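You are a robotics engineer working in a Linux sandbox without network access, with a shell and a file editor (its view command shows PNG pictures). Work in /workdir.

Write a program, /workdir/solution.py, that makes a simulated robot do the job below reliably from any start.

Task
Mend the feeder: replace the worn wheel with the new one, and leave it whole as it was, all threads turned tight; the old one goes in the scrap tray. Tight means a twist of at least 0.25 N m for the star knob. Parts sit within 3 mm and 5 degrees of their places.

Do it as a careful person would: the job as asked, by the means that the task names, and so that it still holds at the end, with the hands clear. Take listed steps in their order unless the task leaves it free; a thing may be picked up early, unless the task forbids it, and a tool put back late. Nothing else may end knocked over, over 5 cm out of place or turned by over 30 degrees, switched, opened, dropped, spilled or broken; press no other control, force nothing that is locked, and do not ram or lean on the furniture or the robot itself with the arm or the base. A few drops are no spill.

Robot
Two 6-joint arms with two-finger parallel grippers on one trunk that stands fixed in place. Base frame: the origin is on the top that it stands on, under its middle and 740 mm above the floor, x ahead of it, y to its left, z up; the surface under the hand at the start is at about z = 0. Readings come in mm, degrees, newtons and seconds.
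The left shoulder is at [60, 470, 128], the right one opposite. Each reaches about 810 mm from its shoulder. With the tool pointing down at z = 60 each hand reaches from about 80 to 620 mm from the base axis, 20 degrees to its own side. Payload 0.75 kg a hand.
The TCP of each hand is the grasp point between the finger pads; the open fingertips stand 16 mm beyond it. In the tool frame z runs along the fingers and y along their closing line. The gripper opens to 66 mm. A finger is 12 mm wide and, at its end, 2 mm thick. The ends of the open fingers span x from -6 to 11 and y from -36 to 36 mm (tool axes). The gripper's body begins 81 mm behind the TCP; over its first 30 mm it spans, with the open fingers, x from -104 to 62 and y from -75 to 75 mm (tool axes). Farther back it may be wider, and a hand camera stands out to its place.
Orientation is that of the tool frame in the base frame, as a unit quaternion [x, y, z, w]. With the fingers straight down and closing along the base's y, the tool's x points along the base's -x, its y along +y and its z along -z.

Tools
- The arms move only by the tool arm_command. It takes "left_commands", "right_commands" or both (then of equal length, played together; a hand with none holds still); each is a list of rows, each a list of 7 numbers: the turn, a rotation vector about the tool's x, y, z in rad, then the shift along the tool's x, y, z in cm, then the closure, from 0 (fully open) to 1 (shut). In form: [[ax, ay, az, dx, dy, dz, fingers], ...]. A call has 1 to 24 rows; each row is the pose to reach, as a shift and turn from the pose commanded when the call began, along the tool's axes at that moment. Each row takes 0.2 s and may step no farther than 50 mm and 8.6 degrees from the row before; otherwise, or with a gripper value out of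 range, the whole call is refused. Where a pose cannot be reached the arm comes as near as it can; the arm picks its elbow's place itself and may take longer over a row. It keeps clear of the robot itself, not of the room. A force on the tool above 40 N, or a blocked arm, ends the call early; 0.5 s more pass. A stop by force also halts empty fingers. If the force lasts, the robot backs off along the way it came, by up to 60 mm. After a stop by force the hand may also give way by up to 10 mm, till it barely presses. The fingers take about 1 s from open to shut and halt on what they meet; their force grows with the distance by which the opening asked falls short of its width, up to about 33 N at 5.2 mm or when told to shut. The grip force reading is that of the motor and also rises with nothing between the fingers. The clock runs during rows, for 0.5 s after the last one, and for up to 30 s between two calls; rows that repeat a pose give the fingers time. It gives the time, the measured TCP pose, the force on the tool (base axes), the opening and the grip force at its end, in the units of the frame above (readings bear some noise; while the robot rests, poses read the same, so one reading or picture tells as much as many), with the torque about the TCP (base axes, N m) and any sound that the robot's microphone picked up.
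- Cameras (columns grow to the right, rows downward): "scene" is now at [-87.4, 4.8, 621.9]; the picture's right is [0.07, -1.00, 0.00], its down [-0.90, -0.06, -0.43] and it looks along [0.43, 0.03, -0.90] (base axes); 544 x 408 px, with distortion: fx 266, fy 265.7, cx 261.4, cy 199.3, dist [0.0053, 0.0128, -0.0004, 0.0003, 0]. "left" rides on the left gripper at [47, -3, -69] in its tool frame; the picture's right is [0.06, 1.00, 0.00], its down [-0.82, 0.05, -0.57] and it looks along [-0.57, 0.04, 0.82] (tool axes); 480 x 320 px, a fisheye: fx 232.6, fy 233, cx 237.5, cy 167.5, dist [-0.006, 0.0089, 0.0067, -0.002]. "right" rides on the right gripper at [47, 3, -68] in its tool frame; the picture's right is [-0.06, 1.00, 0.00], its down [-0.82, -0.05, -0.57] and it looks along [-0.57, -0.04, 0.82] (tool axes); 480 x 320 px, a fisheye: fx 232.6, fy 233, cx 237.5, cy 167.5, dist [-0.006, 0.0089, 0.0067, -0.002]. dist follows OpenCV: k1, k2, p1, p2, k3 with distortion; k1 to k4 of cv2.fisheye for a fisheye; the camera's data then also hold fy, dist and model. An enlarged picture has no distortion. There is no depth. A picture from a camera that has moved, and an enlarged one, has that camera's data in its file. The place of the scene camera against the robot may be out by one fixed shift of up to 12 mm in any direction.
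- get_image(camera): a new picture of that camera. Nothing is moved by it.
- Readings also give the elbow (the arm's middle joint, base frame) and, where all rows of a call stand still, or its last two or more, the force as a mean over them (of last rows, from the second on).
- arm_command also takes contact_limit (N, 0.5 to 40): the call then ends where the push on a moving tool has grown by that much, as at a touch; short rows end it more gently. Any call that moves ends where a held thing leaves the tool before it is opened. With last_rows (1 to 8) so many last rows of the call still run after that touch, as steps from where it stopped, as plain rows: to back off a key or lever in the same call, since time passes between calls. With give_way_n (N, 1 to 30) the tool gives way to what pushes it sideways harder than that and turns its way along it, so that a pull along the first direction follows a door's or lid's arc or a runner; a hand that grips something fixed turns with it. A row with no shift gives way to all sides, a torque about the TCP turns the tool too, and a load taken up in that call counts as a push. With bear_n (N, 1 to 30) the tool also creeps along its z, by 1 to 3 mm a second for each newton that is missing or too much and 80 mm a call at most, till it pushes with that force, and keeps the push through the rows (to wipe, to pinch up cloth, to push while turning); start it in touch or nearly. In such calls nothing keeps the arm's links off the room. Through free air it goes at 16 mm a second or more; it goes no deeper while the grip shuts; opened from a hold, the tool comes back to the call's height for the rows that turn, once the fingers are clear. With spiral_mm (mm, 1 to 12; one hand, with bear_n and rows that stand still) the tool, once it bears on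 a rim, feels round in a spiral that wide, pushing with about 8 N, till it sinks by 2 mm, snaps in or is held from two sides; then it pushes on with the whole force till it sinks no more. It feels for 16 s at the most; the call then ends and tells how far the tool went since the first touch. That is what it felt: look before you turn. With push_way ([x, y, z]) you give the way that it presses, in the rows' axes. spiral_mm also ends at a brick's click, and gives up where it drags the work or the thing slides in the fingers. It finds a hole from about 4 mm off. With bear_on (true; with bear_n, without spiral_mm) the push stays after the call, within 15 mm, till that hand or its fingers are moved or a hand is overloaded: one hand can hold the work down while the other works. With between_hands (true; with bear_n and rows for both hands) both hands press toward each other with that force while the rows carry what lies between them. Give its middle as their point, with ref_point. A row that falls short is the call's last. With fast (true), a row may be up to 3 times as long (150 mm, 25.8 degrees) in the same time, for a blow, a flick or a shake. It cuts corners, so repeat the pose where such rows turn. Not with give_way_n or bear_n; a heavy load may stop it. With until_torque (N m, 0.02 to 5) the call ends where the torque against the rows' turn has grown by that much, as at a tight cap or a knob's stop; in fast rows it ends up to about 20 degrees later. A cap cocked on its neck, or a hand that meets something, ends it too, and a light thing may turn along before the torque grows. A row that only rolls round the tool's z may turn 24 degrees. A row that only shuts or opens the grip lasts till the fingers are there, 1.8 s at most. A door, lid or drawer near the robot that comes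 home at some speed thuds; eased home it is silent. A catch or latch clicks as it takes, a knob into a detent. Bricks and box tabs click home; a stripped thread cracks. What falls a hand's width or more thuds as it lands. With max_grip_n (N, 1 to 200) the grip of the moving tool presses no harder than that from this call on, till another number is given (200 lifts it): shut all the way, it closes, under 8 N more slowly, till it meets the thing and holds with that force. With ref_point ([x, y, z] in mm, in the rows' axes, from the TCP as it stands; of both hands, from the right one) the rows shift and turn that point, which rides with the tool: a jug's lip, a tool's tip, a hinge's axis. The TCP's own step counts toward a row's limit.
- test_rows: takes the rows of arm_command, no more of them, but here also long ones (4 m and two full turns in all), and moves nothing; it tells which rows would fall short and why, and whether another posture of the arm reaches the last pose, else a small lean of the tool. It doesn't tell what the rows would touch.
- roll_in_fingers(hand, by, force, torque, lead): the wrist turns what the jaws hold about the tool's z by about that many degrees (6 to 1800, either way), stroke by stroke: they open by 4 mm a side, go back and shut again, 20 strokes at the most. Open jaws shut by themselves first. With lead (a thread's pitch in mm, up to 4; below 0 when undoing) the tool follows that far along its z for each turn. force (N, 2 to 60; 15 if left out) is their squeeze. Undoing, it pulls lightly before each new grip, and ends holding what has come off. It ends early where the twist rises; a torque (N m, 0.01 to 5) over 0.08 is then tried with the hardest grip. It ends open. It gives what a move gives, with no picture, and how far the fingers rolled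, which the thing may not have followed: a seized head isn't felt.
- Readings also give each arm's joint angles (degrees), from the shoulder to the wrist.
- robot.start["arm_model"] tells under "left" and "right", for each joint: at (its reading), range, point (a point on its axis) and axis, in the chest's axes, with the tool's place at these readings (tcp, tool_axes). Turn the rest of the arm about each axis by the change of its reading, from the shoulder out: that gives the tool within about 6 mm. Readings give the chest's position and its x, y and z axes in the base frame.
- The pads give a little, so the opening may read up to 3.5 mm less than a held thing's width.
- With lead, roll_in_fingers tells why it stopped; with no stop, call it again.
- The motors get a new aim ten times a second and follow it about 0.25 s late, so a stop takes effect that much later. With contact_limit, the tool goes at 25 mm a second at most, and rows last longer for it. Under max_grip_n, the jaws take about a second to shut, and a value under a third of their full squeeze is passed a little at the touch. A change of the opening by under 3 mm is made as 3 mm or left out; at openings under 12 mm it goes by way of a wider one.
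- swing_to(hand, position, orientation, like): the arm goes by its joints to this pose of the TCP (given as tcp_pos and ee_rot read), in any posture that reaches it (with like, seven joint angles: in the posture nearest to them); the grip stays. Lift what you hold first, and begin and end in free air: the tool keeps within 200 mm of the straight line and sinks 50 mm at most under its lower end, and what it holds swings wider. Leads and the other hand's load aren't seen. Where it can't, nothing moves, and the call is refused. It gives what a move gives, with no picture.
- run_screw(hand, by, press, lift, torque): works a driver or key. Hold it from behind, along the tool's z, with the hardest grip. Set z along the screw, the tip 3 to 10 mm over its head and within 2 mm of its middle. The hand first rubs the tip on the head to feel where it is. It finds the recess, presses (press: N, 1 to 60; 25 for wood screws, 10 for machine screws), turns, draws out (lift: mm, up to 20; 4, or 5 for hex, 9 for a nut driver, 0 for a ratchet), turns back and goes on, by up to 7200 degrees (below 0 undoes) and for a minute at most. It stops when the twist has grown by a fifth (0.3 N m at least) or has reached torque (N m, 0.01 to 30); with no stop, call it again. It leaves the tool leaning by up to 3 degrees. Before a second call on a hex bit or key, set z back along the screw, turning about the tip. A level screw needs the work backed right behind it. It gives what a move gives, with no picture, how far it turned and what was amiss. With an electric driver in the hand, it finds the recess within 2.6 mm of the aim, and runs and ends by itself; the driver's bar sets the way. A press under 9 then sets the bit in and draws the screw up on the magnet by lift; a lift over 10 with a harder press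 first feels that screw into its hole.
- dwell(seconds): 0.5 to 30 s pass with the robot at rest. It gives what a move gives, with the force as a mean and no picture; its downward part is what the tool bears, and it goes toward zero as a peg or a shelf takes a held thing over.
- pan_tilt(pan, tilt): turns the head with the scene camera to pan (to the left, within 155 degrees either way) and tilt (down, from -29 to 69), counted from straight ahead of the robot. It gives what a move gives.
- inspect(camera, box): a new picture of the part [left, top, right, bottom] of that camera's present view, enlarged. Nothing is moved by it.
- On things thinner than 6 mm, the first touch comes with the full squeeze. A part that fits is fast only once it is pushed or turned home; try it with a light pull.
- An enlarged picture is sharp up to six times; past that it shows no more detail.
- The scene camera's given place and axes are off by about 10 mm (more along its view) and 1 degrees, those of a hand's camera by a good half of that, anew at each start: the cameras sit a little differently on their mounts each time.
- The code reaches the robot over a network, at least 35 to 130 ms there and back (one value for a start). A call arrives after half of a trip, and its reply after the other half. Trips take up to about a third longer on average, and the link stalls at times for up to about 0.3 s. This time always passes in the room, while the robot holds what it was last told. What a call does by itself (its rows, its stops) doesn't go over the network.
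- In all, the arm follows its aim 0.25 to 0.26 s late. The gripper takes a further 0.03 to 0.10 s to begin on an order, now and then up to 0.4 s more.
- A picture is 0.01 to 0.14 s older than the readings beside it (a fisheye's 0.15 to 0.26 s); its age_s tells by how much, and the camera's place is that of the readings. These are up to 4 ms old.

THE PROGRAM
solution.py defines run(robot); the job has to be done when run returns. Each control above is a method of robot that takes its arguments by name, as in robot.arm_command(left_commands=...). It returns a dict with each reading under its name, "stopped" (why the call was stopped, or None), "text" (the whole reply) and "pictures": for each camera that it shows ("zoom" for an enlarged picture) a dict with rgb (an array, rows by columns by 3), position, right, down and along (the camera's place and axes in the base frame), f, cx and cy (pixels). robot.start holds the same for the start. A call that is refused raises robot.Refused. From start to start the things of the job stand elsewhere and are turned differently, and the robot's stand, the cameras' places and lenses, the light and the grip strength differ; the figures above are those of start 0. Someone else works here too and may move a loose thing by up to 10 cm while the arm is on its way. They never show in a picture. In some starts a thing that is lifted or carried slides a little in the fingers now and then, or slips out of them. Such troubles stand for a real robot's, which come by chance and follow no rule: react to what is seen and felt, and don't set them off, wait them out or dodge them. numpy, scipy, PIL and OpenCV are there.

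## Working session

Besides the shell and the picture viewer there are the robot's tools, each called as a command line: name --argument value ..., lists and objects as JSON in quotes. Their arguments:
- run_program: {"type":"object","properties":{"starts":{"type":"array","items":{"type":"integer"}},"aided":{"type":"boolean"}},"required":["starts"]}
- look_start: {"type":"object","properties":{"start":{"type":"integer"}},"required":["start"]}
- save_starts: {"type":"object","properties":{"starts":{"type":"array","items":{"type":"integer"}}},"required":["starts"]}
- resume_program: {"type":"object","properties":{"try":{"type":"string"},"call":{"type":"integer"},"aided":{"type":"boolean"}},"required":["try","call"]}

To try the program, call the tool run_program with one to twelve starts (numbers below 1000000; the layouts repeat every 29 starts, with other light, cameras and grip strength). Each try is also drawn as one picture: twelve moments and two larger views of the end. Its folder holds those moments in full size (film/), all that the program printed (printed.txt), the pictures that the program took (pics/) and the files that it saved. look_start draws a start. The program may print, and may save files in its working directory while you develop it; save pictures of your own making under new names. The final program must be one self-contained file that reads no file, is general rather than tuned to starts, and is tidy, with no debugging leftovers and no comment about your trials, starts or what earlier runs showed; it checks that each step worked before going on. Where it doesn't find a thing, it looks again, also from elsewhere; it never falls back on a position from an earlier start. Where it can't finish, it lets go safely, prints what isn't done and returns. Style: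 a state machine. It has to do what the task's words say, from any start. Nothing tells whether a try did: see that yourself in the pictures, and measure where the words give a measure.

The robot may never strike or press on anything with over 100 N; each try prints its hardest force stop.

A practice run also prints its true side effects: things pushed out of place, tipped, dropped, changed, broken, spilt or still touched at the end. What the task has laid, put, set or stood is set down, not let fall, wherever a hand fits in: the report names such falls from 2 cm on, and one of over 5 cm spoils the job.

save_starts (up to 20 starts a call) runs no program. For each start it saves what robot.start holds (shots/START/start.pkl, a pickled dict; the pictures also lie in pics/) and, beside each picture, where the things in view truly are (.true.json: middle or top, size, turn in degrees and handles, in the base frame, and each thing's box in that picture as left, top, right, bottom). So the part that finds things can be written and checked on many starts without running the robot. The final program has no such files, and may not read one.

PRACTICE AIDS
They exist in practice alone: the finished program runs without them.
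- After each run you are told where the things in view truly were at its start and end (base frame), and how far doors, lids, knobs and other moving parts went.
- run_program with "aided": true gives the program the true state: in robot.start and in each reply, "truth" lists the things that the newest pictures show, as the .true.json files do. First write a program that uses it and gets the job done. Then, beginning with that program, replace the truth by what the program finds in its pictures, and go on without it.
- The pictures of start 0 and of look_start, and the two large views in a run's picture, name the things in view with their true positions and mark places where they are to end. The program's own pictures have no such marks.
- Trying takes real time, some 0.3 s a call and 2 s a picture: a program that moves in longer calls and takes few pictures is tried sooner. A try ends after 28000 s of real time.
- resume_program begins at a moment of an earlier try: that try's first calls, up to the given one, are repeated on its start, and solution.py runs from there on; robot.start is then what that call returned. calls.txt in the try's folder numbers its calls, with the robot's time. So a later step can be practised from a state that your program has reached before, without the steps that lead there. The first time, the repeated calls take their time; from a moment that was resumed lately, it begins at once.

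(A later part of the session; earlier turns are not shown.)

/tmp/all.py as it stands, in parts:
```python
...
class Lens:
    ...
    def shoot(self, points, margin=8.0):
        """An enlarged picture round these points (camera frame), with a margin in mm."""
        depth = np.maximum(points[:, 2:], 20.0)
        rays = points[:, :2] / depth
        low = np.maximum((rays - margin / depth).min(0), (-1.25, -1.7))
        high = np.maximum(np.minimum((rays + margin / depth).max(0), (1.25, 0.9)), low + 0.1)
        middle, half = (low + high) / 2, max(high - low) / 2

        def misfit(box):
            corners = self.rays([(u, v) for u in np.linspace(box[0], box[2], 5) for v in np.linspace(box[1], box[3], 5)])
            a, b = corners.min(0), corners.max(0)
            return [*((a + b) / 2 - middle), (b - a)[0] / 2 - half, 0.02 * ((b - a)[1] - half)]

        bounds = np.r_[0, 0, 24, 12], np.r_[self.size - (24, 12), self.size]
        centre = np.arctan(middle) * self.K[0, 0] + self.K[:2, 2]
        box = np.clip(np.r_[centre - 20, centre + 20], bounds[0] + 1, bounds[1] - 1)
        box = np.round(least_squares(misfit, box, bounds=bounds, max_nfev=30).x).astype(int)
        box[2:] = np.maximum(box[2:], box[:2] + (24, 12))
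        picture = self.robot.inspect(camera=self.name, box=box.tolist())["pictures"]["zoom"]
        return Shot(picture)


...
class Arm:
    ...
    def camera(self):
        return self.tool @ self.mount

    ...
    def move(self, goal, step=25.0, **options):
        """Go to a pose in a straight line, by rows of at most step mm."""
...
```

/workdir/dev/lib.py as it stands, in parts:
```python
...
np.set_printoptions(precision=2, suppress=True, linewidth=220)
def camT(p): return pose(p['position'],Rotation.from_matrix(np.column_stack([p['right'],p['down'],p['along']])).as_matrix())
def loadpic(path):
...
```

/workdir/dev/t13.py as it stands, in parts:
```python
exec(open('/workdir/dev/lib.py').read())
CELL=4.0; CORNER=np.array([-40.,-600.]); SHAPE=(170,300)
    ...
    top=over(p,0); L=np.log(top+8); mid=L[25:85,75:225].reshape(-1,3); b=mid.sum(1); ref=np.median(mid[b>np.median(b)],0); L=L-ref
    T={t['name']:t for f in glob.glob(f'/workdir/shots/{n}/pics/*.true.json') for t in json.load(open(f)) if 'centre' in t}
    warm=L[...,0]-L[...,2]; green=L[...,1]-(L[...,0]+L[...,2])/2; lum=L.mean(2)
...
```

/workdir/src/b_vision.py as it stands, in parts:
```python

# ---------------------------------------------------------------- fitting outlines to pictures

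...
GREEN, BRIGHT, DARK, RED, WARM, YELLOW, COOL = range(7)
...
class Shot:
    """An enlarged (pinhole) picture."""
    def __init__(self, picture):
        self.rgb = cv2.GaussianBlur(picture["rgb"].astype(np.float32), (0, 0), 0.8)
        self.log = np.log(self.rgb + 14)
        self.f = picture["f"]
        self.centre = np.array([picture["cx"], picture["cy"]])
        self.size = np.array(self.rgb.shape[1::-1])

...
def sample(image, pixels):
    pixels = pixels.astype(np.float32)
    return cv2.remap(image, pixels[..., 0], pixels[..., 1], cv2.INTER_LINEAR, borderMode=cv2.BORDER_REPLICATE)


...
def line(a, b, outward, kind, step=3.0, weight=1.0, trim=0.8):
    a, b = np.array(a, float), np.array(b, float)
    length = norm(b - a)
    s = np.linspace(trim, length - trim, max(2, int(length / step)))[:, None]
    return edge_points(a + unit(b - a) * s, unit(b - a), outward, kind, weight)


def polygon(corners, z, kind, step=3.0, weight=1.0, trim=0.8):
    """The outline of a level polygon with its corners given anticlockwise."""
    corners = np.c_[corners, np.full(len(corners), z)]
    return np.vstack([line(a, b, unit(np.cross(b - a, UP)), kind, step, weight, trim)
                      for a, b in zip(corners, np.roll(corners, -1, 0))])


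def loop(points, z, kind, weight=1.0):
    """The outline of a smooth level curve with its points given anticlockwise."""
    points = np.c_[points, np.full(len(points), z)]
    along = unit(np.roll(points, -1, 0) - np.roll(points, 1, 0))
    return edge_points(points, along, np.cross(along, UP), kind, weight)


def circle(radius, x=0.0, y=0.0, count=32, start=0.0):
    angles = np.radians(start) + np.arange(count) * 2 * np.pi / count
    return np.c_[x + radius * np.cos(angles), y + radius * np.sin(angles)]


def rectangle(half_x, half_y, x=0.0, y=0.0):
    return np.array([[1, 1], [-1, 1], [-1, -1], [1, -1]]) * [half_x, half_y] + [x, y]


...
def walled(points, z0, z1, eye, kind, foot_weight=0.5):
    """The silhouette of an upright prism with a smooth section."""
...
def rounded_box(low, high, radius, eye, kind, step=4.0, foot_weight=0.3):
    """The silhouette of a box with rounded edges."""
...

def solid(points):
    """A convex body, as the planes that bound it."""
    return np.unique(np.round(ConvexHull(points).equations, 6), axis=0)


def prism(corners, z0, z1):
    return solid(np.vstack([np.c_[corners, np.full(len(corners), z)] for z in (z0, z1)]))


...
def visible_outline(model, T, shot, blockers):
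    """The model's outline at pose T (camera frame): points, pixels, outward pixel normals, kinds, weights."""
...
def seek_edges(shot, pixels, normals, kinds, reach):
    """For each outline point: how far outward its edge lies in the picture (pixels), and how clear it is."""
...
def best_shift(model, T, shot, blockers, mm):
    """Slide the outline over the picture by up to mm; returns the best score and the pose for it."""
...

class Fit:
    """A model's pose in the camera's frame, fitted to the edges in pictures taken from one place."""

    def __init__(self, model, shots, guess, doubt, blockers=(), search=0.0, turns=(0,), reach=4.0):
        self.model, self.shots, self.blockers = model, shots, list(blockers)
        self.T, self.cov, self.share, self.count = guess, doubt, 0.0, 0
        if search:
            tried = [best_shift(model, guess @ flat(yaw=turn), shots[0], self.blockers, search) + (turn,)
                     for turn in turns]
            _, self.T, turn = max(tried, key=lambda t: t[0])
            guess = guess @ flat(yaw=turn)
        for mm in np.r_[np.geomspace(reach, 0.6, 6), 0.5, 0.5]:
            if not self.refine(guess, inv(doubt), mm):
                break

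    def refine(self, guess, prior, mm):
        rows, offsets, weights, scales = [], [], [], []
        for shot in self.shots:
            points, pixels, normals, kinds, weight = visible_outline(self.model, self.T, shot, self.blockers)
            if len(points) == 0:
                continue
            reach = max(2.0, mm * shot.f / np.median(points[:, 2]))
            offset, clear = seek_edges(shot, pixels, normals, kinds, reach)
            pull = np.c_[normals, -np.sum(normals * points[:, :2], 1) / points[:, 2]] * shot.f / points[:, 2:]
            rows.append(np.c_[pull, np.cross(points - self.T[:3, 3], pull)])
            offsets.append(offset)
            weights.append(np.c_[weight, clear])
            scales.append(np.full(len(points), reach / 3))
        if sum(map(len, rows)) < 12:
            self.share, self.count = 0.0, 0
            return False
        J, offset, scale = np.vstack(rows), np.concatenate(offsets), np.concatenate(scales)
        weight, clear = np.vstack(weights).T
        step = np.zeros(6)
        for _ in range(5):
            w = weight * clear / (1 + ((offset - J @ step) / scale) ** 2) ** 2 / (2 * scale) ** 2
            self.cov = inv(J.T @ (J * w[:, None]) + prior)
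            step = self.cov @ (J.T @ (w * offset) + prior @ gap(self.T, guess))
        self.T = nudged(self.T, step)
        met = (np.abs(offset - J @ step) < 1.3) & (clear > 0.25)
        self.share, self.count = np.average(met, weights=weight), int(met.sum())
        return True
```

View /tmp/a.png

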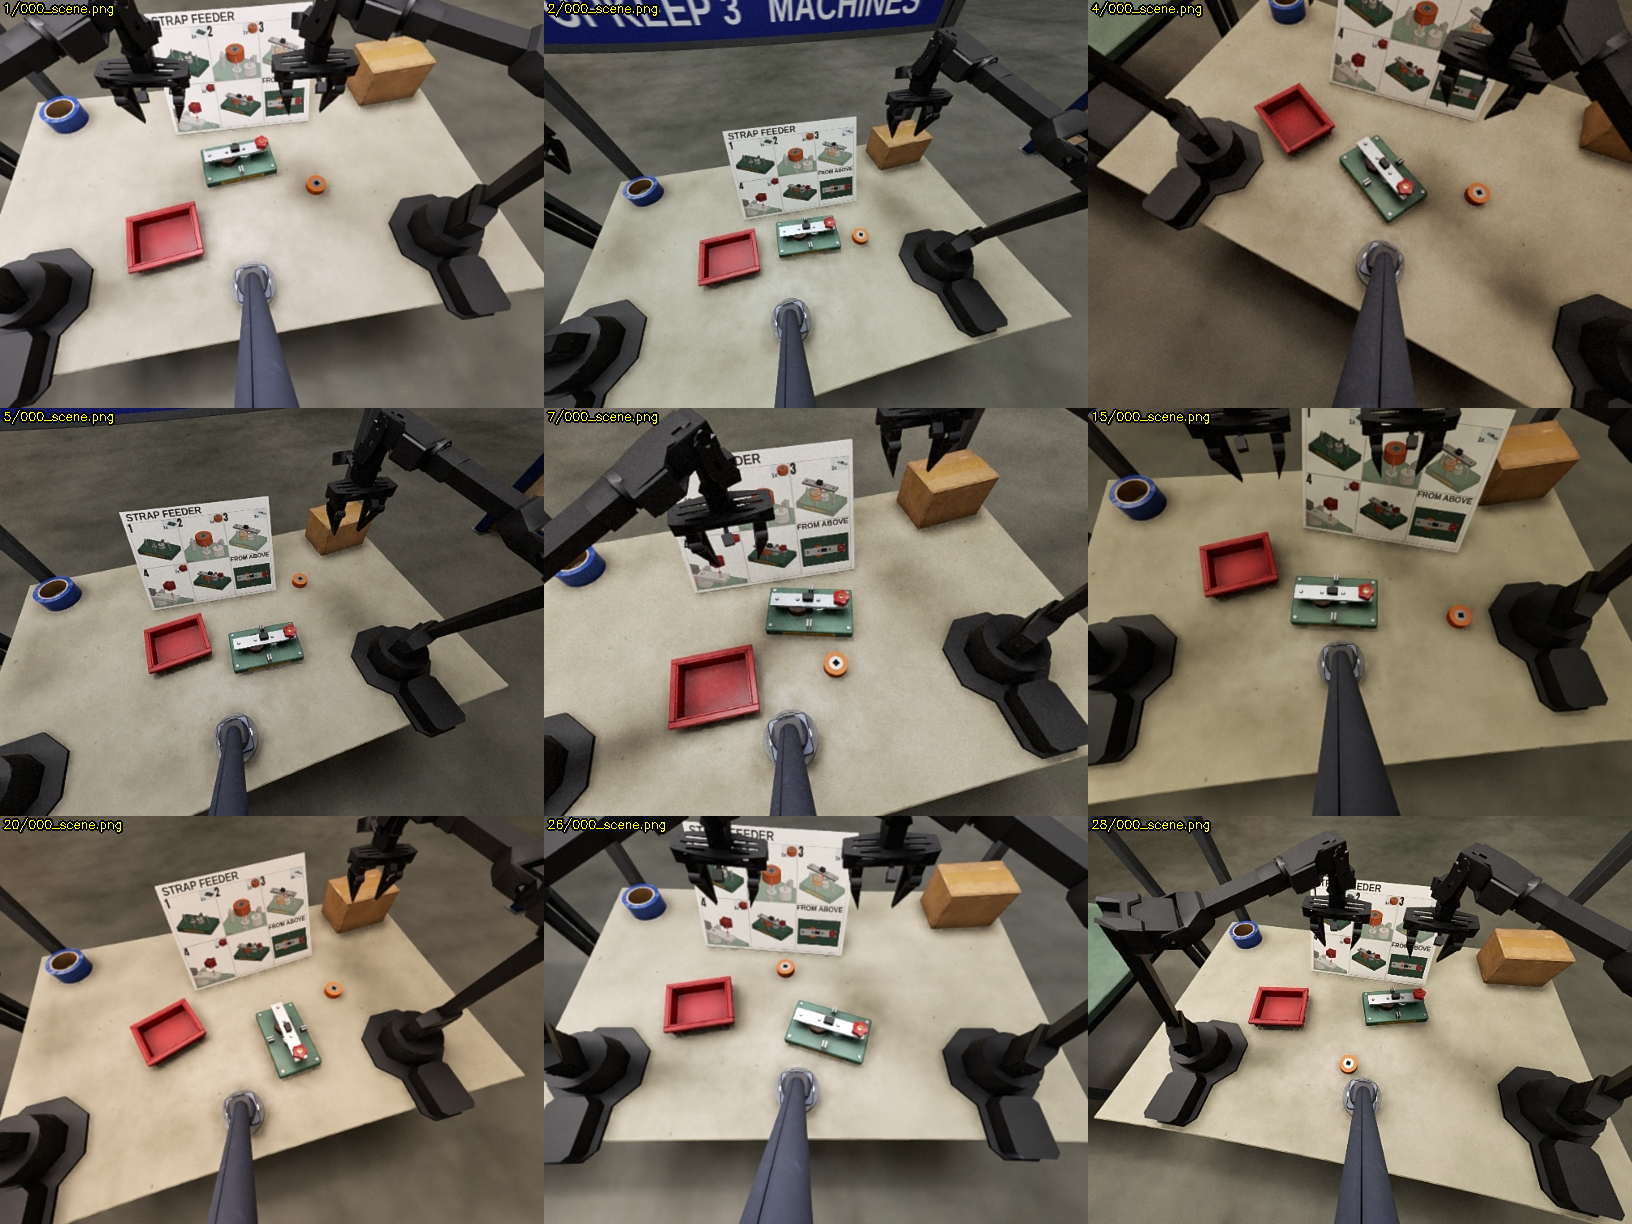

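```bash
cd /workdir && python3 - <<'E'
s=open('dev/t13.py').read()
s=s.replace("""T={t['name']:t for f in glob.glob(f'/workdir/shots/{n}/pics/*.true.json') for t in json.load(open(f)) if 'centre' in t}""","T=truth_of(n)")
open('dev/t13.py','w').write(s)
open('dev/lib.py','a').write('''
def truth_of(n):
    T={}
    for f in glob.glob(f'/workdir/shots/{n}/pics/*.true.json'):
        d=json.load(open(f)); d=d if isinstance(d,list) else d.get('things',d)
        T.update({t['name']:t for t in d if 'centre' in t})
    return T
''')
E
rm /tmp/a.png; python3 dev/t13.py
```

```text
new wheel R-G,G-B,lum [ 0.32  0.3  -1.24] [ 0.46  0.47 -0.53] [ 0.71  0.71 -0.21]
star knob R-G,G-B,lum [ 0.29 -0.11 -1.22] [ 0.77 -0.07 -0.59] [ 1.27  0.   -0.18]
scrap tray R-G,G-B,lum [ 0.93 -0.18 -2.23] [ 1.48 -0.13 -1.85] [ 1.96 -0.09 -0.91]
strap feeder R-G,G-B,lum [-0.37 -0.03 -1.14] [-0.25  0.02 -0.62] [-0.17  0.07 -0.29]
```

View /tmp/a.png

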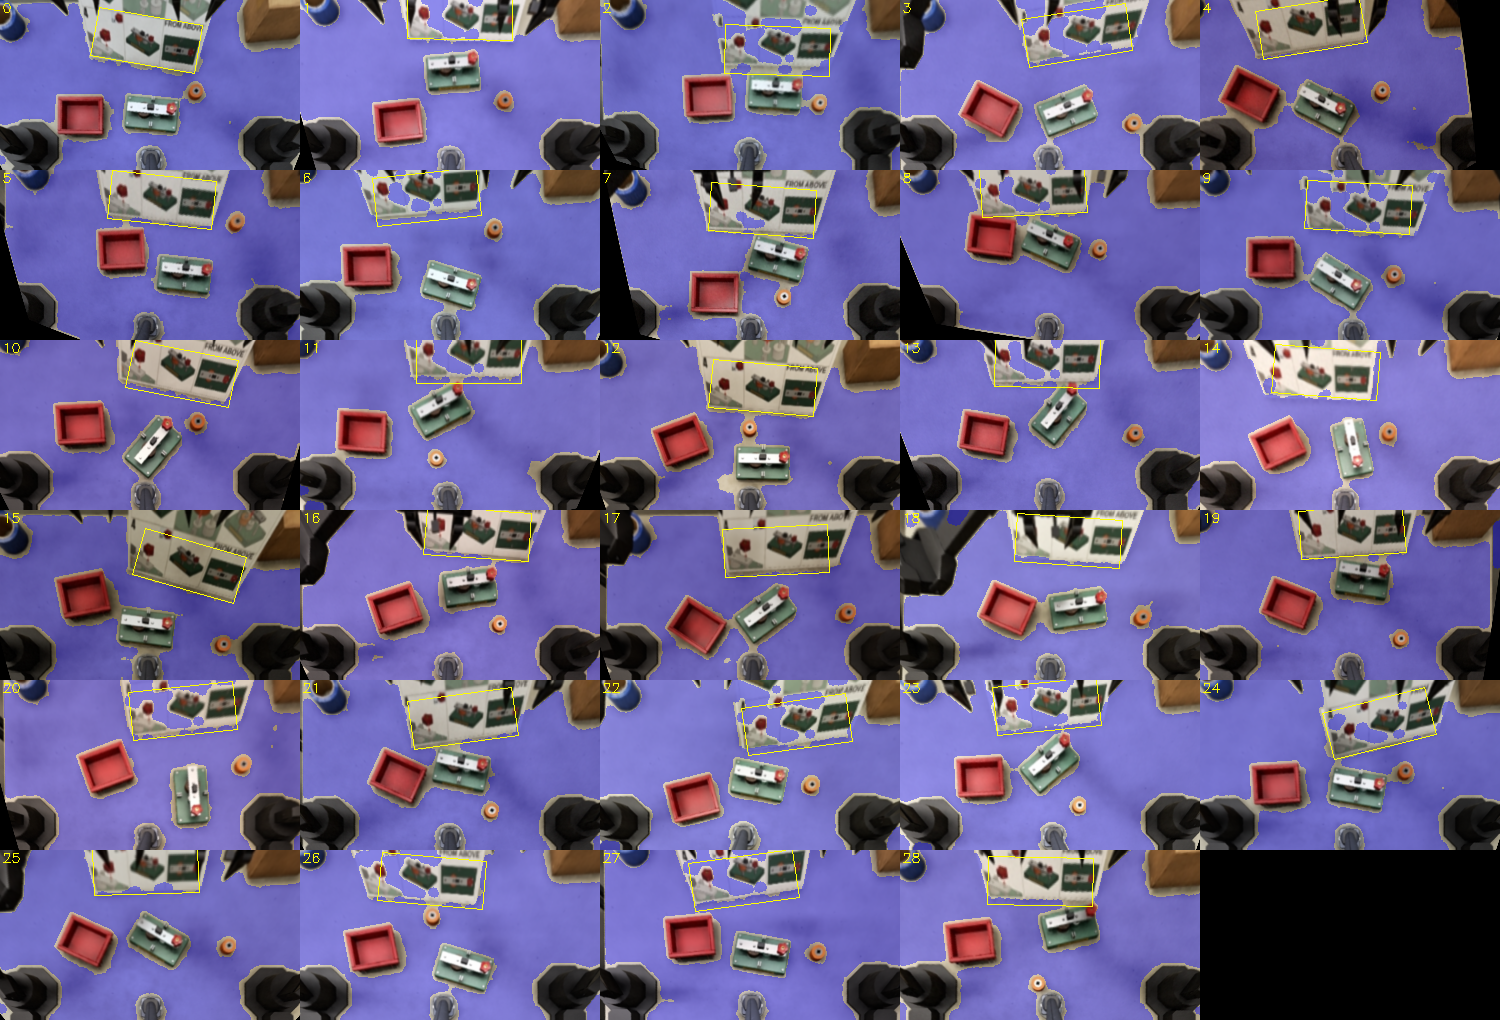

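```bash
cd /workdir && mkdir -p old && cp -r src old/src1 && python3 - <<'E'
exec(open('/workdir/dev/lib.py').read())
# lean of the leaflet from its top corners in start 5
p=pickle.load(open('shots/5/start.pkl','rb'))['pictures']['scene']; C=camT(p); t=truth_of(5)['leaflet']; W=flat(*t['centre'][:2],0,t['yaw'])
for px,z in (((120,104),265),((268,89),265),((153,201),0),((277,182),0)):
    r=C[:3,:3]@np.r_[(px[0]-p['cx'])/p['f'],(px[1]-p['cy'])/p['f'],1]; print(carry(inv(W),C[:3,3]+r*(z-C[2,3])/r[2]))
E
cat > src/a_geometry.py <<'E'
"""Mend the strap feeder: knob off, bridge plate off, worn wheel to the tray, new wheel on, plate on, knob tight.

The scene camera gives a map of the bench. The hand cameras fit outline models to the feeder and the parts, and
these fits correct the arms' readings, so that each part is set by sight and then lowered by feel.
Lengths are in mm, angles in degrees unless said otherwise, poses are 4 x 4 matrices.
"""

import cv2
import numpy as np
from scipy.optimize import least_squares
from scipy.spatial import ConvexHull
from scipy.spatial.transform import Rotation

inv = np.linalg.inv
norm = np.linalg.norm
UP = np.array([0.0, 0.0, 1.0])
SAME = np.eye(4)


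class Trouble(Exception):
    """A step did not work as it should."""


# ---------------------------------------------------------------- poses

def rot(vector):
    return Rotation.from_rotvec(vector).as_matrix()


def rotvec(matrix):
    return Rotation.from_matrix(matrix).as_rotvec()


def pose(position=(0, 0, 0), rotation=np.eye(3)):
    T = np.eye(4)
    T[:3, :3], T[:3, 3] = rotation, position
    return T


def flat(x=0.0, y=0.0, z=0.0, yaw=0.0):
    """An upright pose."""
    c, s = np.cos(np.radians(yaw)), np.sin(np.radians(yaw))
    return np.array([[c, -s, 0, x], [s, c, 0, y], [0, 0, 1, z], [0, 0, 0, 1]])


def downward(x, y, z, yaw):
    """A tool pose with the fingers down and the camera's side towards yaw."""
    return flat(x, y, z, yaw) @ np.diag([1.0, -1.0, -1.0, 1.0])


def raised(T, height):
    return flat(z=height) @ T


def yaw_of(T):
    return np.degrees(np.arctan2(T[..., 1, 0], T[..., 0, 0]))


def tilt_of(T):
    """How far the pose's z leans from straight up."""
    return np.degrees(np.arccos(np.clip(T[2, 2], -1, 1)))


def levelled(T, z=0.0):
    return flat(T[0, 3], T[1, 3], z, yaw_of(T))


def apart(A, B):
    """The level distance between poses."""
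    return norm(A[..., :2, 3] - B[..., :2, 3], axis=-1)


def wrap(degrees, period=360.0):
    return (degrees + period / 2) % period - period / 2


def carry(T, points):
    return np.asarray(points, float) @ T[:3, :3].T + T[:3, 3]


def gap(A, B):
    """The shift and the turn (rad) from pose A to pose B, along the outer axes."""
    return np.r_[B[:3, 3] - A[:3, 3], rotvec(B[:3, :3] @ A[:3, :3].T)]


def nudged(T, step):
    """The inverse of gap."""
    return pose(T[:3, 3] + step[:3], rot(step[3:]) @ T[:3, :3])


def unit(vectors):
    return vectors / np.maximum(norm(vectors, axis=-1, keepdims=True), 1e-9)


def spread(mm, degrees):
    """A covariance of a pose, from standard deviations (one or three of each)."""
    return np.diag(np.r_[np.ones(3) * mm, np.ones(3) * np.radians(degrees)] ** 2)

E
python3 - <<'E'
s=open('/workdir/src/b_vision.py').read()
i=s.index('class Fit:'); j=s.index('    def refine')
s=s[:i]+'''class Fit:
    """A model's pose in the camera's frame, fitted to the edges in a picture."""

    def __init__(self, model, shot, start, guess, doubt, blockers, reach):
        self.model, self.shot, self.blockers = model, shot, blockers
        self.T, self.cov, self.share, self.count = start, doubt, 0.0, 0
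        for mm in np.r_[np.geomspace(reach, 0.6, 6), 0.5, 0.5]:
            if not self.refine(guess, inv(doubt), mm):
                break

    @property
    def good(self):
        return self.share >= self.model.least_share and self.count >= self.model.least_count

    def refine(self, guess, prior, mm):
        """One step towards the edges within mm; keeps the share of the outline that lies on edges."""
        points, pixels, normals, kinds, weight = visible_outline(self.model, self.T, self.shot, self.blockers)
        if len(points) < 12:
            self.share, self.count = 0.0, 0
            return False
        reach = np.clip(mm * self.shot.f / np.median(points[:, 2]), 2.0, 40.0)
        offset, clear = seek_edges(self.shot, pixels, normals, kinds, reach)
        pull = np.c_[normals, -np.sum(normals * points[:, :2], 1) / points[:, 2]] * self.shot.f / points[:, 2:]
        J, step, scale = np.c_[pull, np.cross(points - self.T[:3, 3], pull)], np.zeros(6), reach / 3
        for _ in range(5):
            w = weight * clear / (1 + ((offset - J @ step) / scale) ** 2) ** 2 / (2 * scale) ** 2
            self.cov = inv(J.T @ (J * w[:, None]) + prior)
            step = self.cov @ (J.T @ (w * offset) + prior @ gap(self.T, guess))
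        self.T = nudged(self.T, step)
        met = (np.abs(offset - J @ step) < 1.4) & (clear > 0.25)
        self.share, self.count = np.average(met, weights=weight), int(met.sum())
        return True


def best_fit(model, shot, guesses, doubt, blockers, search):
    """Slide each guess over the picture by up to search mm, refine the likeliest and return the best fit."""
    slid = sorted(((*best_shift(model, guess, shot, blockers, search), guess) for guess in guesses), key=lambda s: -s[0])
    best = None
    for _, start, guess in slid[:4]:
        fit = Fit(model, shot, start, guess, doubt, blockers, np.clip(search / 3, 2.0, 6.0))
        if best is None or fit.share * min(fit.count, 60) > best.share * min(best.count, 60):
            best = fit
        if best.good and best.share > 0.93:
            break
    return best


def variants(T, turns=(0,), depths=(0,)):
    """Guesses about a pose in the camera's frame: turned about its own z and moved along the line of sight."""
    return [nudged(T @ flat(yaw=turn), np.r_[unit(T[:3, 3]) * depth, 0, 0, 0]) for turn in turns for depth in depths]

'''
s=s.replace('''def solid(points):''','''def corners_of(block):
    """The corners of an upright prism, given as its section and its lower and upper height."""
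    section, low, high = block
    return np.vstack([np.c_[section, np.full(len(section), z)] for z in (low, high)])


def solid(points):''').replace('''def prism(corners, z0, z1):
    return solid(np.vstack([np.c_[corners, np.full(len(corners), z)] for z in (z0, z1)]))''','''def prism(*block):
    return solid(corners_of(block))''').replace("        self.log = np.log","        self.log = np.log")
open('/workdir/src/b_vision.py','w').write(s)
E
cat > src/c_models.py <<'E'

# ---------------------------------------------------------------- the things (origin under them)

POST_X, SHAFT_X, IDLER_X, STUD_X = -74.0, -28.0, 19.0, 68.0
THREAD_LENGTH, THREAD_PITCH = 8.0, 1.25
FULL_OPENING = 66.0


def grasp(x, y, z, yaw, lean=0.0, ahead=3.0):
    """A tool pose with the middle of the pads, which lies ahead of the TCP, at a point."""
    return downward(x, y, z, yaw) @ pose(rotation=rot([0, np.radians(lean), 0])) @ flat(-ahead)


class Thing:
    """What is known of a thing's shape and looks.

    blocks: prisms that enclose it. solids: bodies that hide parts of its own outline. period: the turn after which
    it looks the same. patch, level and tint: the shape, height and colour of the patch by which it is first found;
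    the colour is given by the logs of red over green, of green over blue and of the brightness, against the table's.
    """

    period, least_share, least_count = 360, 0.7, 50

    def __init__(self):
        self.hull = [prism(*block) for block in self.blocks]
        self.bounds = np.vstack([corners_of(block) for block in self.blocks])


class Feeder(Thing):
    """The base with its bolts, strap guides and pins; x points to the stud."""

    name, period, least_count = "feeder", 180, 70
    blocks = [(rectangle(100, 60), 0, 33), (rectangle(6, 57), 0, 51), (rectangle(82, 18, -3), 0, 71),
              (circle(5, STUD_X, count=8), 0, 83)]
    patch, level = rectangle(100, 60), 30
    guides = [rectangle(1.75, 8.05, x, y) for x in (-3.45, 3.45) for y in (-48.5, 48.5)]
    marks = np.vstack([polygon(circle(4.5, x, y, 6), 32.9, BRIGHT, 2.0, trim=1.3) for x, y in rectangle(88, 48)]
                      + [polygon(guide, 51.0, BRIGHT, 3.0, 0.5) for guide in guides]
                      + [loop(circle(2.8, x, count=12), 71.0, BRIGHT, 0.5) for x in (POST_X, SHAFT_X, IDLER_X)]
                      + [loop(circle(8.0, x, count=24), 59.1, BRIGHT) for x in (POST_X, STUD_X)]
                      + [loop(circle(3.0, STUD_X, count=12), 83.1, BRIGHT),
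                         loop(circle(14.05, SHAFT_X, count=24), 33.7, BRIGHT)])
    solids = ([prism(guide, 29, 51) for guide in guides]
              + [prism(circle(8, x, count=12), 29, 59) for x in (POST_X, STUD_X)]
              + [prism(circle(4.6, x, count=10), 57, 69.3) for x in (POST_X, SHAFT_X, IDLER_X)]
              + [prism(circle(4.6, STUD_X, count=10), 59, 81.5), prism(circle(18.5, IDLER_X, count=12), 29, 58),
                 prism(rectangle(6.6, 6.6, SHAFT_X), 34, 57)])

    def outline(self, eye):
        return np.vstack([rounded_box((-100, -60, 0.5), (100, 60, 29.7), 5.0, eye, GREEN), self.marks])

    def tint(self, red, yellow, light):
        return (red < -0.1) & (yellow > -0.12) & (light > -2.4)


class Tray(Thing):
    name, period, least_share, least_count = "scrap tray", 180, 0.55, 30
    blocks = [(rectangle(85, 70), 0, 40)]
    patch, level, floor = rectangle(85, 70), 35, 4.0
    solids = []

    def outline(self, eye):
        return polygon(rectangle(85, 70), 40, RED, 3.0, trim=4.0)

    def tint(self, red, yellow, light):
        return (red > 0.35) & (yellow < 0.15)


class Part(Thing):
    """A thing that the hands move.

    seat: its pose on the feeder. entry: how far above the seat it leaves the pins. width: between the pads.
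    grasps: tool poses in its frame. leans: how far each of them leans.
    """


class Knob(Part):
    name, period, least_share = "star knob", 72, 0.6
    blocks = [(circle(19.5, count=12), 0, 19.5)]
    patch, level = circle(18), 16
    solids = [prism(circle(14.5, count=10), 3, 19)]
    star = circle(1.0, count=80) * (16.87 + 1.95 * np.cos(np.arange(80) * np.pi / 8))[:, None]
    seat, entry, width, opening = flat(STUD_X, 0, 66.8), 16.5, 35.5, 50.0
    grasps = np.array([grasp(0, 0, 21, yaw, ahead=0.0) for yaw in range(0, 360, 72)])

    def outline(self, eye):
        return np.vstack([walled(self.star, 3.0, 19.25, eye, RED), loop(circle(5.94, count=24), 19.25, YELLOW),
                          loop(circle(4.25, count=24), 19.25, DARK, 0.3)])

    def tint(self, red, yellow, light):
        return (red > 0.2) & (yellow < 0.15)


class Plate(Part):
    name = "bridge plate"
    blocks = [(rectangle(86, 16, -2), 0, 7), (rectangle(12.5, 8, -4.5), 7, 25)]
    patch, level = rectangle(13, 10), 20
    solids = [prism(*blocks[0]), prism(rectangle(11.5, 7, -4.5), 7, 24)]
    seat, entry, width, opening = flat(0, 0, 59.8), 23.5, 24.5, 40.0
    grasps = np.array([grasp(-4.5, 0, 27.5, yaw, lean) for yaw in (90, -90) for lean in (0, 10, -10)])

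    def outline(self, eye):
        top = polygon(rectangle(86, 16.05, -2), 7, BRIGHT, 3.0)
        holes = [loop(circle(4.62, x, count=16), 7, DARK) for x in (POST_X, SHAFT_X, IDLER_X, STUD_X)]
        handle = rounded_box((-16.85, -7.85, 0), (7.85, 7.85, 24.95), 3.0, eye, DARK, 1.5)
        return np.vstack([top, *holes, handle[handle[:, 2] > 9]])

    def tint(self, red, yellow, light):
        return (light < -0.7) & (np.abs(red) < 0.25)


class Wheel(Part):
    period = 90
    blocks = [(circle(26.5, count=16), 0, 24)]
    patch, level = circle(27), 18
    solids = [prism(circle(25.5, count=16), 1, 23)]
    seat, entry, width, opening = flat(SHAFT_X, 0, 33.7), 37.5, 51.5, FULL_OPENING
    grasps = np.array([grasp(0, 0, 21, yaw, lean) for yaw in range(0, 360, 15) for lean in (0, 12, -12)])

    def __init__(self, name, redness):
        super().__init__()
        self.name, self.redness = name, redness

    def outline(self, eye):
        return np.vstack([walled(circle(26, count=72), 1.05, 22.95, eye, WARM), loop(circle(14.57, count=40), 24, COOL),
                          polygon(rectangle(6.35, 6.35), 24, DARK, 1.3)])

    def tint(self, red, yellow, light):
        redness = light + (2 * red + yellow) / 3
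        return (red > 0.15) & (yellow > 0.05) & (redness > self.redness[0]) & (redness < self.redness[1])


FEEDER, TRAY, KNOB, PLATE = Feeder(), Tray(), Knob(), Plate()
NEW_WHEEL, WORN_WHEEL = Wheel("new wheel", (-1.1, 1.0)), Wheel("worn wheel", (-2.6, -0.3))


class Fingers:
    """The two fingers at a given opening, in the tool's frame."""

    solids, least_share, least_count = [], 0.85, 60

    def __init__(self, opening):
        self.half = opening / 2

    def outline(self, eye):
        rows = []
        for side in (1, -1):
            near, far = np.array([8.6, side * (self.half + 0.1), 16.0]), np.array([-1.5, side * self.half, 15.6])
            rows += [line(near, near + (5.3, side * 16.1, -31), (1, 0, 0), DARK, 1.5),
                     line(near, far, (0, -side, 0), DARK, 0.7),
                     line(far, far + (-15.6, side * 4.5, -41), (0, -side, 0), DARK, 1.5)]
        return np.vstack(rows)

    def hull(self):
        finger = np.array([[8.6, 0, 16], [8.6, 1, 16], [-1.5, 0, 16], [-1.5, 1, 16], [19, 31, -44], [19, 4, -44],
                           [-24, 31, -44], [-24, 4, -44]])
        mount = np.array([[x, y, z] for x in (-30, 29) for y in (12, 90) for z in (-36, -62)])
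        return [solid((body + (0, self.half, 0)) * (1, side, 1)) for body in (finger, mount) for side in (1, -1)]

    def skin(self):
        """Points on the outside of the fingers."""
        points = np.array([[-6, 2, 16], [11, 2, 16], [-12, 10, 0], [13, 10, 0], [-18, 20, -20], [16, 20, -20],
                           [-24, 31, -44], [19, 31, -44]]) + (0, self.half, 0)
        return np.vstack([points, points * (1, -1, 1)])


# Points on the outside of the gripper's body, its camera and the wrist, in the tool's frame.
HAND = np.array([[x, y, z] for z in (-81, -150) for x, y in
                 [(-104, -20), (-104, 20), (-70, -45), (-70, 45), (-35, -75), (-35, 75), (35, -75), (35, 75),
                  (0, -75), (0, 75), (62, -25), (62, 25)]] + [[62, 0, -55]], float)

E
cat > src/cc_cameras.py <<'E'

# ---------------------------------------------------------------- cameras

# The bench is mapped on a level grid.
CELL, GRID_CORNER, GRID_SHAPE = 4.0, np.array([-120.0, -680.0]), (210, 340)
GRID = np.indices(GRID_SHAPE).transpose(1, 2, 0) * CELL + GRID_CORNER


def paint(image, corners, value, corner=GRID_CORNER):
    """Fill the convex hull of level points on a grid."""
    cells = np.round((corners[:, :2] - corner)[:, ::-1] / CELL * 16).astype(np.int32)
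    return cv2.fillConvexPoly(image, cv2.convexHull(cells), value, shift=4)


def disc(radius):
    return cv2.getStructuringElement(cv2.MORPH_ELLIPSE, (2 * round(radius / CELL) + 1,) * 2)


def depth_in(mask):
    """How far each cell lies inside a mask."""
    return np.minimum(cv2.distanceTransform(mask.astype(np.uint8), cv2.DIST_L2, 5), 250) * CELL


def camera_pose(picture):
    axes = np.column_stack([picture["right"], picture["down"], picture["along"]])
    return pose(picture["position"], Rotation.from_matrix(axes).as_matrix())


class Lens:
    """One of the robot's cameras."""

    def __init__(self, robot, name):
        picture = robot.start["pictures"][name]
        self.robot, self.name = robot, name
        self.size = np.array(picture["rgb"].shape[1::-1])
        self.f = np.array([picture["f"], picture.get("fy", picture["f"])])
        self.centre = np.array([picture["cx"], picture["cy"]])
        self.fisheye = picture.get("model") == "fisheye"
        self.dist = np.array(picture.get("dist", np.zeros(4)), float)[:4 if self.fisheye else 2]

    def project(self, points):
        rays = points[..., :2] / np.maximum(points[..., 2:], 1.0)
        radius = np.maximum(norm(rays, axis=-1, keepdims=True), 1e-9)
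        bent = np.arctan(radius) if self.fisheye else radius
        bent = bent * (1 + sum(k * bent ** (2 * n + 2) for n, k in enumerate(self.dist)))
        return rays * bent / radius * self.f + self.centre

    def picture(self):
        return self.robot.get_image(camera=self.name)["pictures"][self.name]

    def shoot(self, points, margin):
        """An enlarged picture round these points (camera frame), with a margin in mm."""
        depth = np.maximum(points[:, 2:], 20.0)
        rays = points[:, :2] / depth
        low = np.clip((rays - margin / depth).min(0), (-1.25, -1.7), (1.1, 0.75))
        high = np.clip((rays + margin / depth).max(0), low + 0.1, (1.25, 0.9))
        box = self.fisheye_box(low, high) if self.fisheye else self.plain_box(low, high)
        return Shot(self.robot.inspect(camera=self.name, box=[int(b) for b in box])["pictures"]["zoom"])

    def plain_box(self, low, high):
        low, high = self.project(np.c_[[low, high], [1, 1]])
        size = self.size * np.clip(max((high - low) / self.size), 1 / 6, 1)
        corner = np.clip((low + high - size) / 2, 0, self.size - size)
        return np.r_[corner, corner + size]

    def fisheye_box(self, low, high):
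        """The box whose straightened picture, which is square, holds these rays."""
        K = np.array([[self.f[0], 0, self.centre[0]], [0, self.f[1], self.centre[1]], [0, 0, 1]])
        middle, half = (low + high) / 2, max(high - low) / 2

        def misfit(box):
            pixels = np.array([[(u, v) for u in np.linspace(box[0], box[2], 5) for v in np.linspace(box[1], box[3], 5)]])
            rays = cv2.fisheye.undistortPoints(pixels, K, self.dist).reshape(-1, 2)
            a, b = rays.min(0), rays.max(0)
            return [*((a + b) / 2 - middle), (b - a)[0] / 2 - half, 0.02 * ((b - a)[1] - half)]

        bounds = np.r_[0, 0, 24, 12], np.r_[self.size - (24, 12), self.size]
        centre = np.arctan(middle) * self.f + self.centre
        box = np.clip(np.r_[centre - 20, centre + 20], bounds[0] + 1, bounds[1] - 1)
        box = np.round(least_squares(misfit, box, bounds=bounds, max_nfev=30).x)
        return np.r_[box[:2], np.maximum(box[2:], box[:2] + (24, 12))]


class View:
    """A whole picture of the bench, laid out on the grid."""

    def __init__(self, lens, camera=None, blockers=()):
        picture = lens.picture()
        self.lens, self.blockers = lens, list(blockers)
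        self.camera = camera_pose(picture) if camera is None else camera
        self.rgb = cv2.GaussianBlur(picture["rgb"].astype(np.float32), (0, 0), 0.7)
        log, seen = self.laid_out(0.0)
        middle = log[seen & (norm((GRID - (230, 0)) / (170, 380), axis=2) < 1)]
        middle = middle if len(middle) else log.reshape(-1, 3)
        self.table = np.median(middle[middle.sum(1) >= np.median(middle.sum(1))], 0)

    def laid_out(self, level):
        """The log colours that the picture gives the cells at a height, and which cells it shows."""
        pixels = self.lens.project(carry(inv(self.camera), np.dstack([GRID, np.full(GRID_SHAPE, level)])))
        pixels = pixels.clip(-1e4, 1e4)
        return np.log(sample(self.rgb, pixels) + 8), np.all((pixels > 1) & (pixels < self.lens.size - 2), 2)

    def colours(self, level):
        log, seen = self.laid_out(level)
        r, g, b = np.moveaxis(log - self.table, 2, 0)
        return r - g, g - b, (r + g + b) / 3, seen

    def bare(self):
        """Which cells show the empty table."""
        red, yellow, light, seen = self.colours(0.0)
        warm, green = cv2.blur(red + yellow, (3, 3)), cv2.blur(yellow - red, (3, 3)) / 2
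        even = np.hypot(*np.gradient(light)) < 0.045
        bare = (seen & even & (np.abs(warm - 0.04) < 0.12) & (np.abs(green) < 0.05) & (light > -1.0)).astype(np.uint8)
        return cv2.morphologyEx(cv2.morphologyEx(bare, cv2.MORPH_CLOSE, disc(4)), cv2.MORPH_OPEN, disc(20)) > 0

    def patches(self, thing, count=4):
        """Poses at which the picture shows a patch like the thing's, the likeliest first."""
        red, yellow, light, seen = self.colours(thing.level)
        mask = (thing.tint(red, yellow, light) & seen).astype(np.float32)
        half = int(norm(thing.patch, axis=1).max() / CELL) + 6
        yaws = range(0, 180, 6) if thing.period == 180 else [0]
        scores = []
        for yaw in yaws:
            corners = thing.patch @ flat(yaw=yaw)[:2, :2].T
            inside = paint(np.zeros((2 * half + 1,) * 2, np.float32), corners, 1.0, -half * CELL)
            rim = cv2.dilate(inside, disc(14)) - cv2.dilate(inside, disc(4))
            scores.append(cv2.filter2D(mask, -1, inside / inside.sum() - rim / rim.sum(), borderType=cv2.BORDER_CONSTANT))
        score, turn = np.max(scores, 0), np.argmax(scores, 0)
        found = []
        while len(found) < count and score.max() > 0.2:
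            cell = np.unravel_index(np.argmax(score), GRID_SHAPE)
            found.append(flat(*GRID[cell], 0, yaws[turn[cell]]))
            score[norm(GRID - GRID[cell], axis=2) < (half - 2) * CELL] = 0
        return found

    def silhouette(self, thing, T):
        """Where the picture shows a thing against the table."""
        eye, points = self.camera[:3, 3], carry(T, thing.bounds)
        return eye + (points - eye) * eye[2] / (eye[2] - points[:, 2:])

E
```

```text
[-210.99   69.26  265.  ]
[210.68  53.04 265.  ]
[-213.4   -78.78    0.  ]
[214.56 -91.48   0.  ]
```

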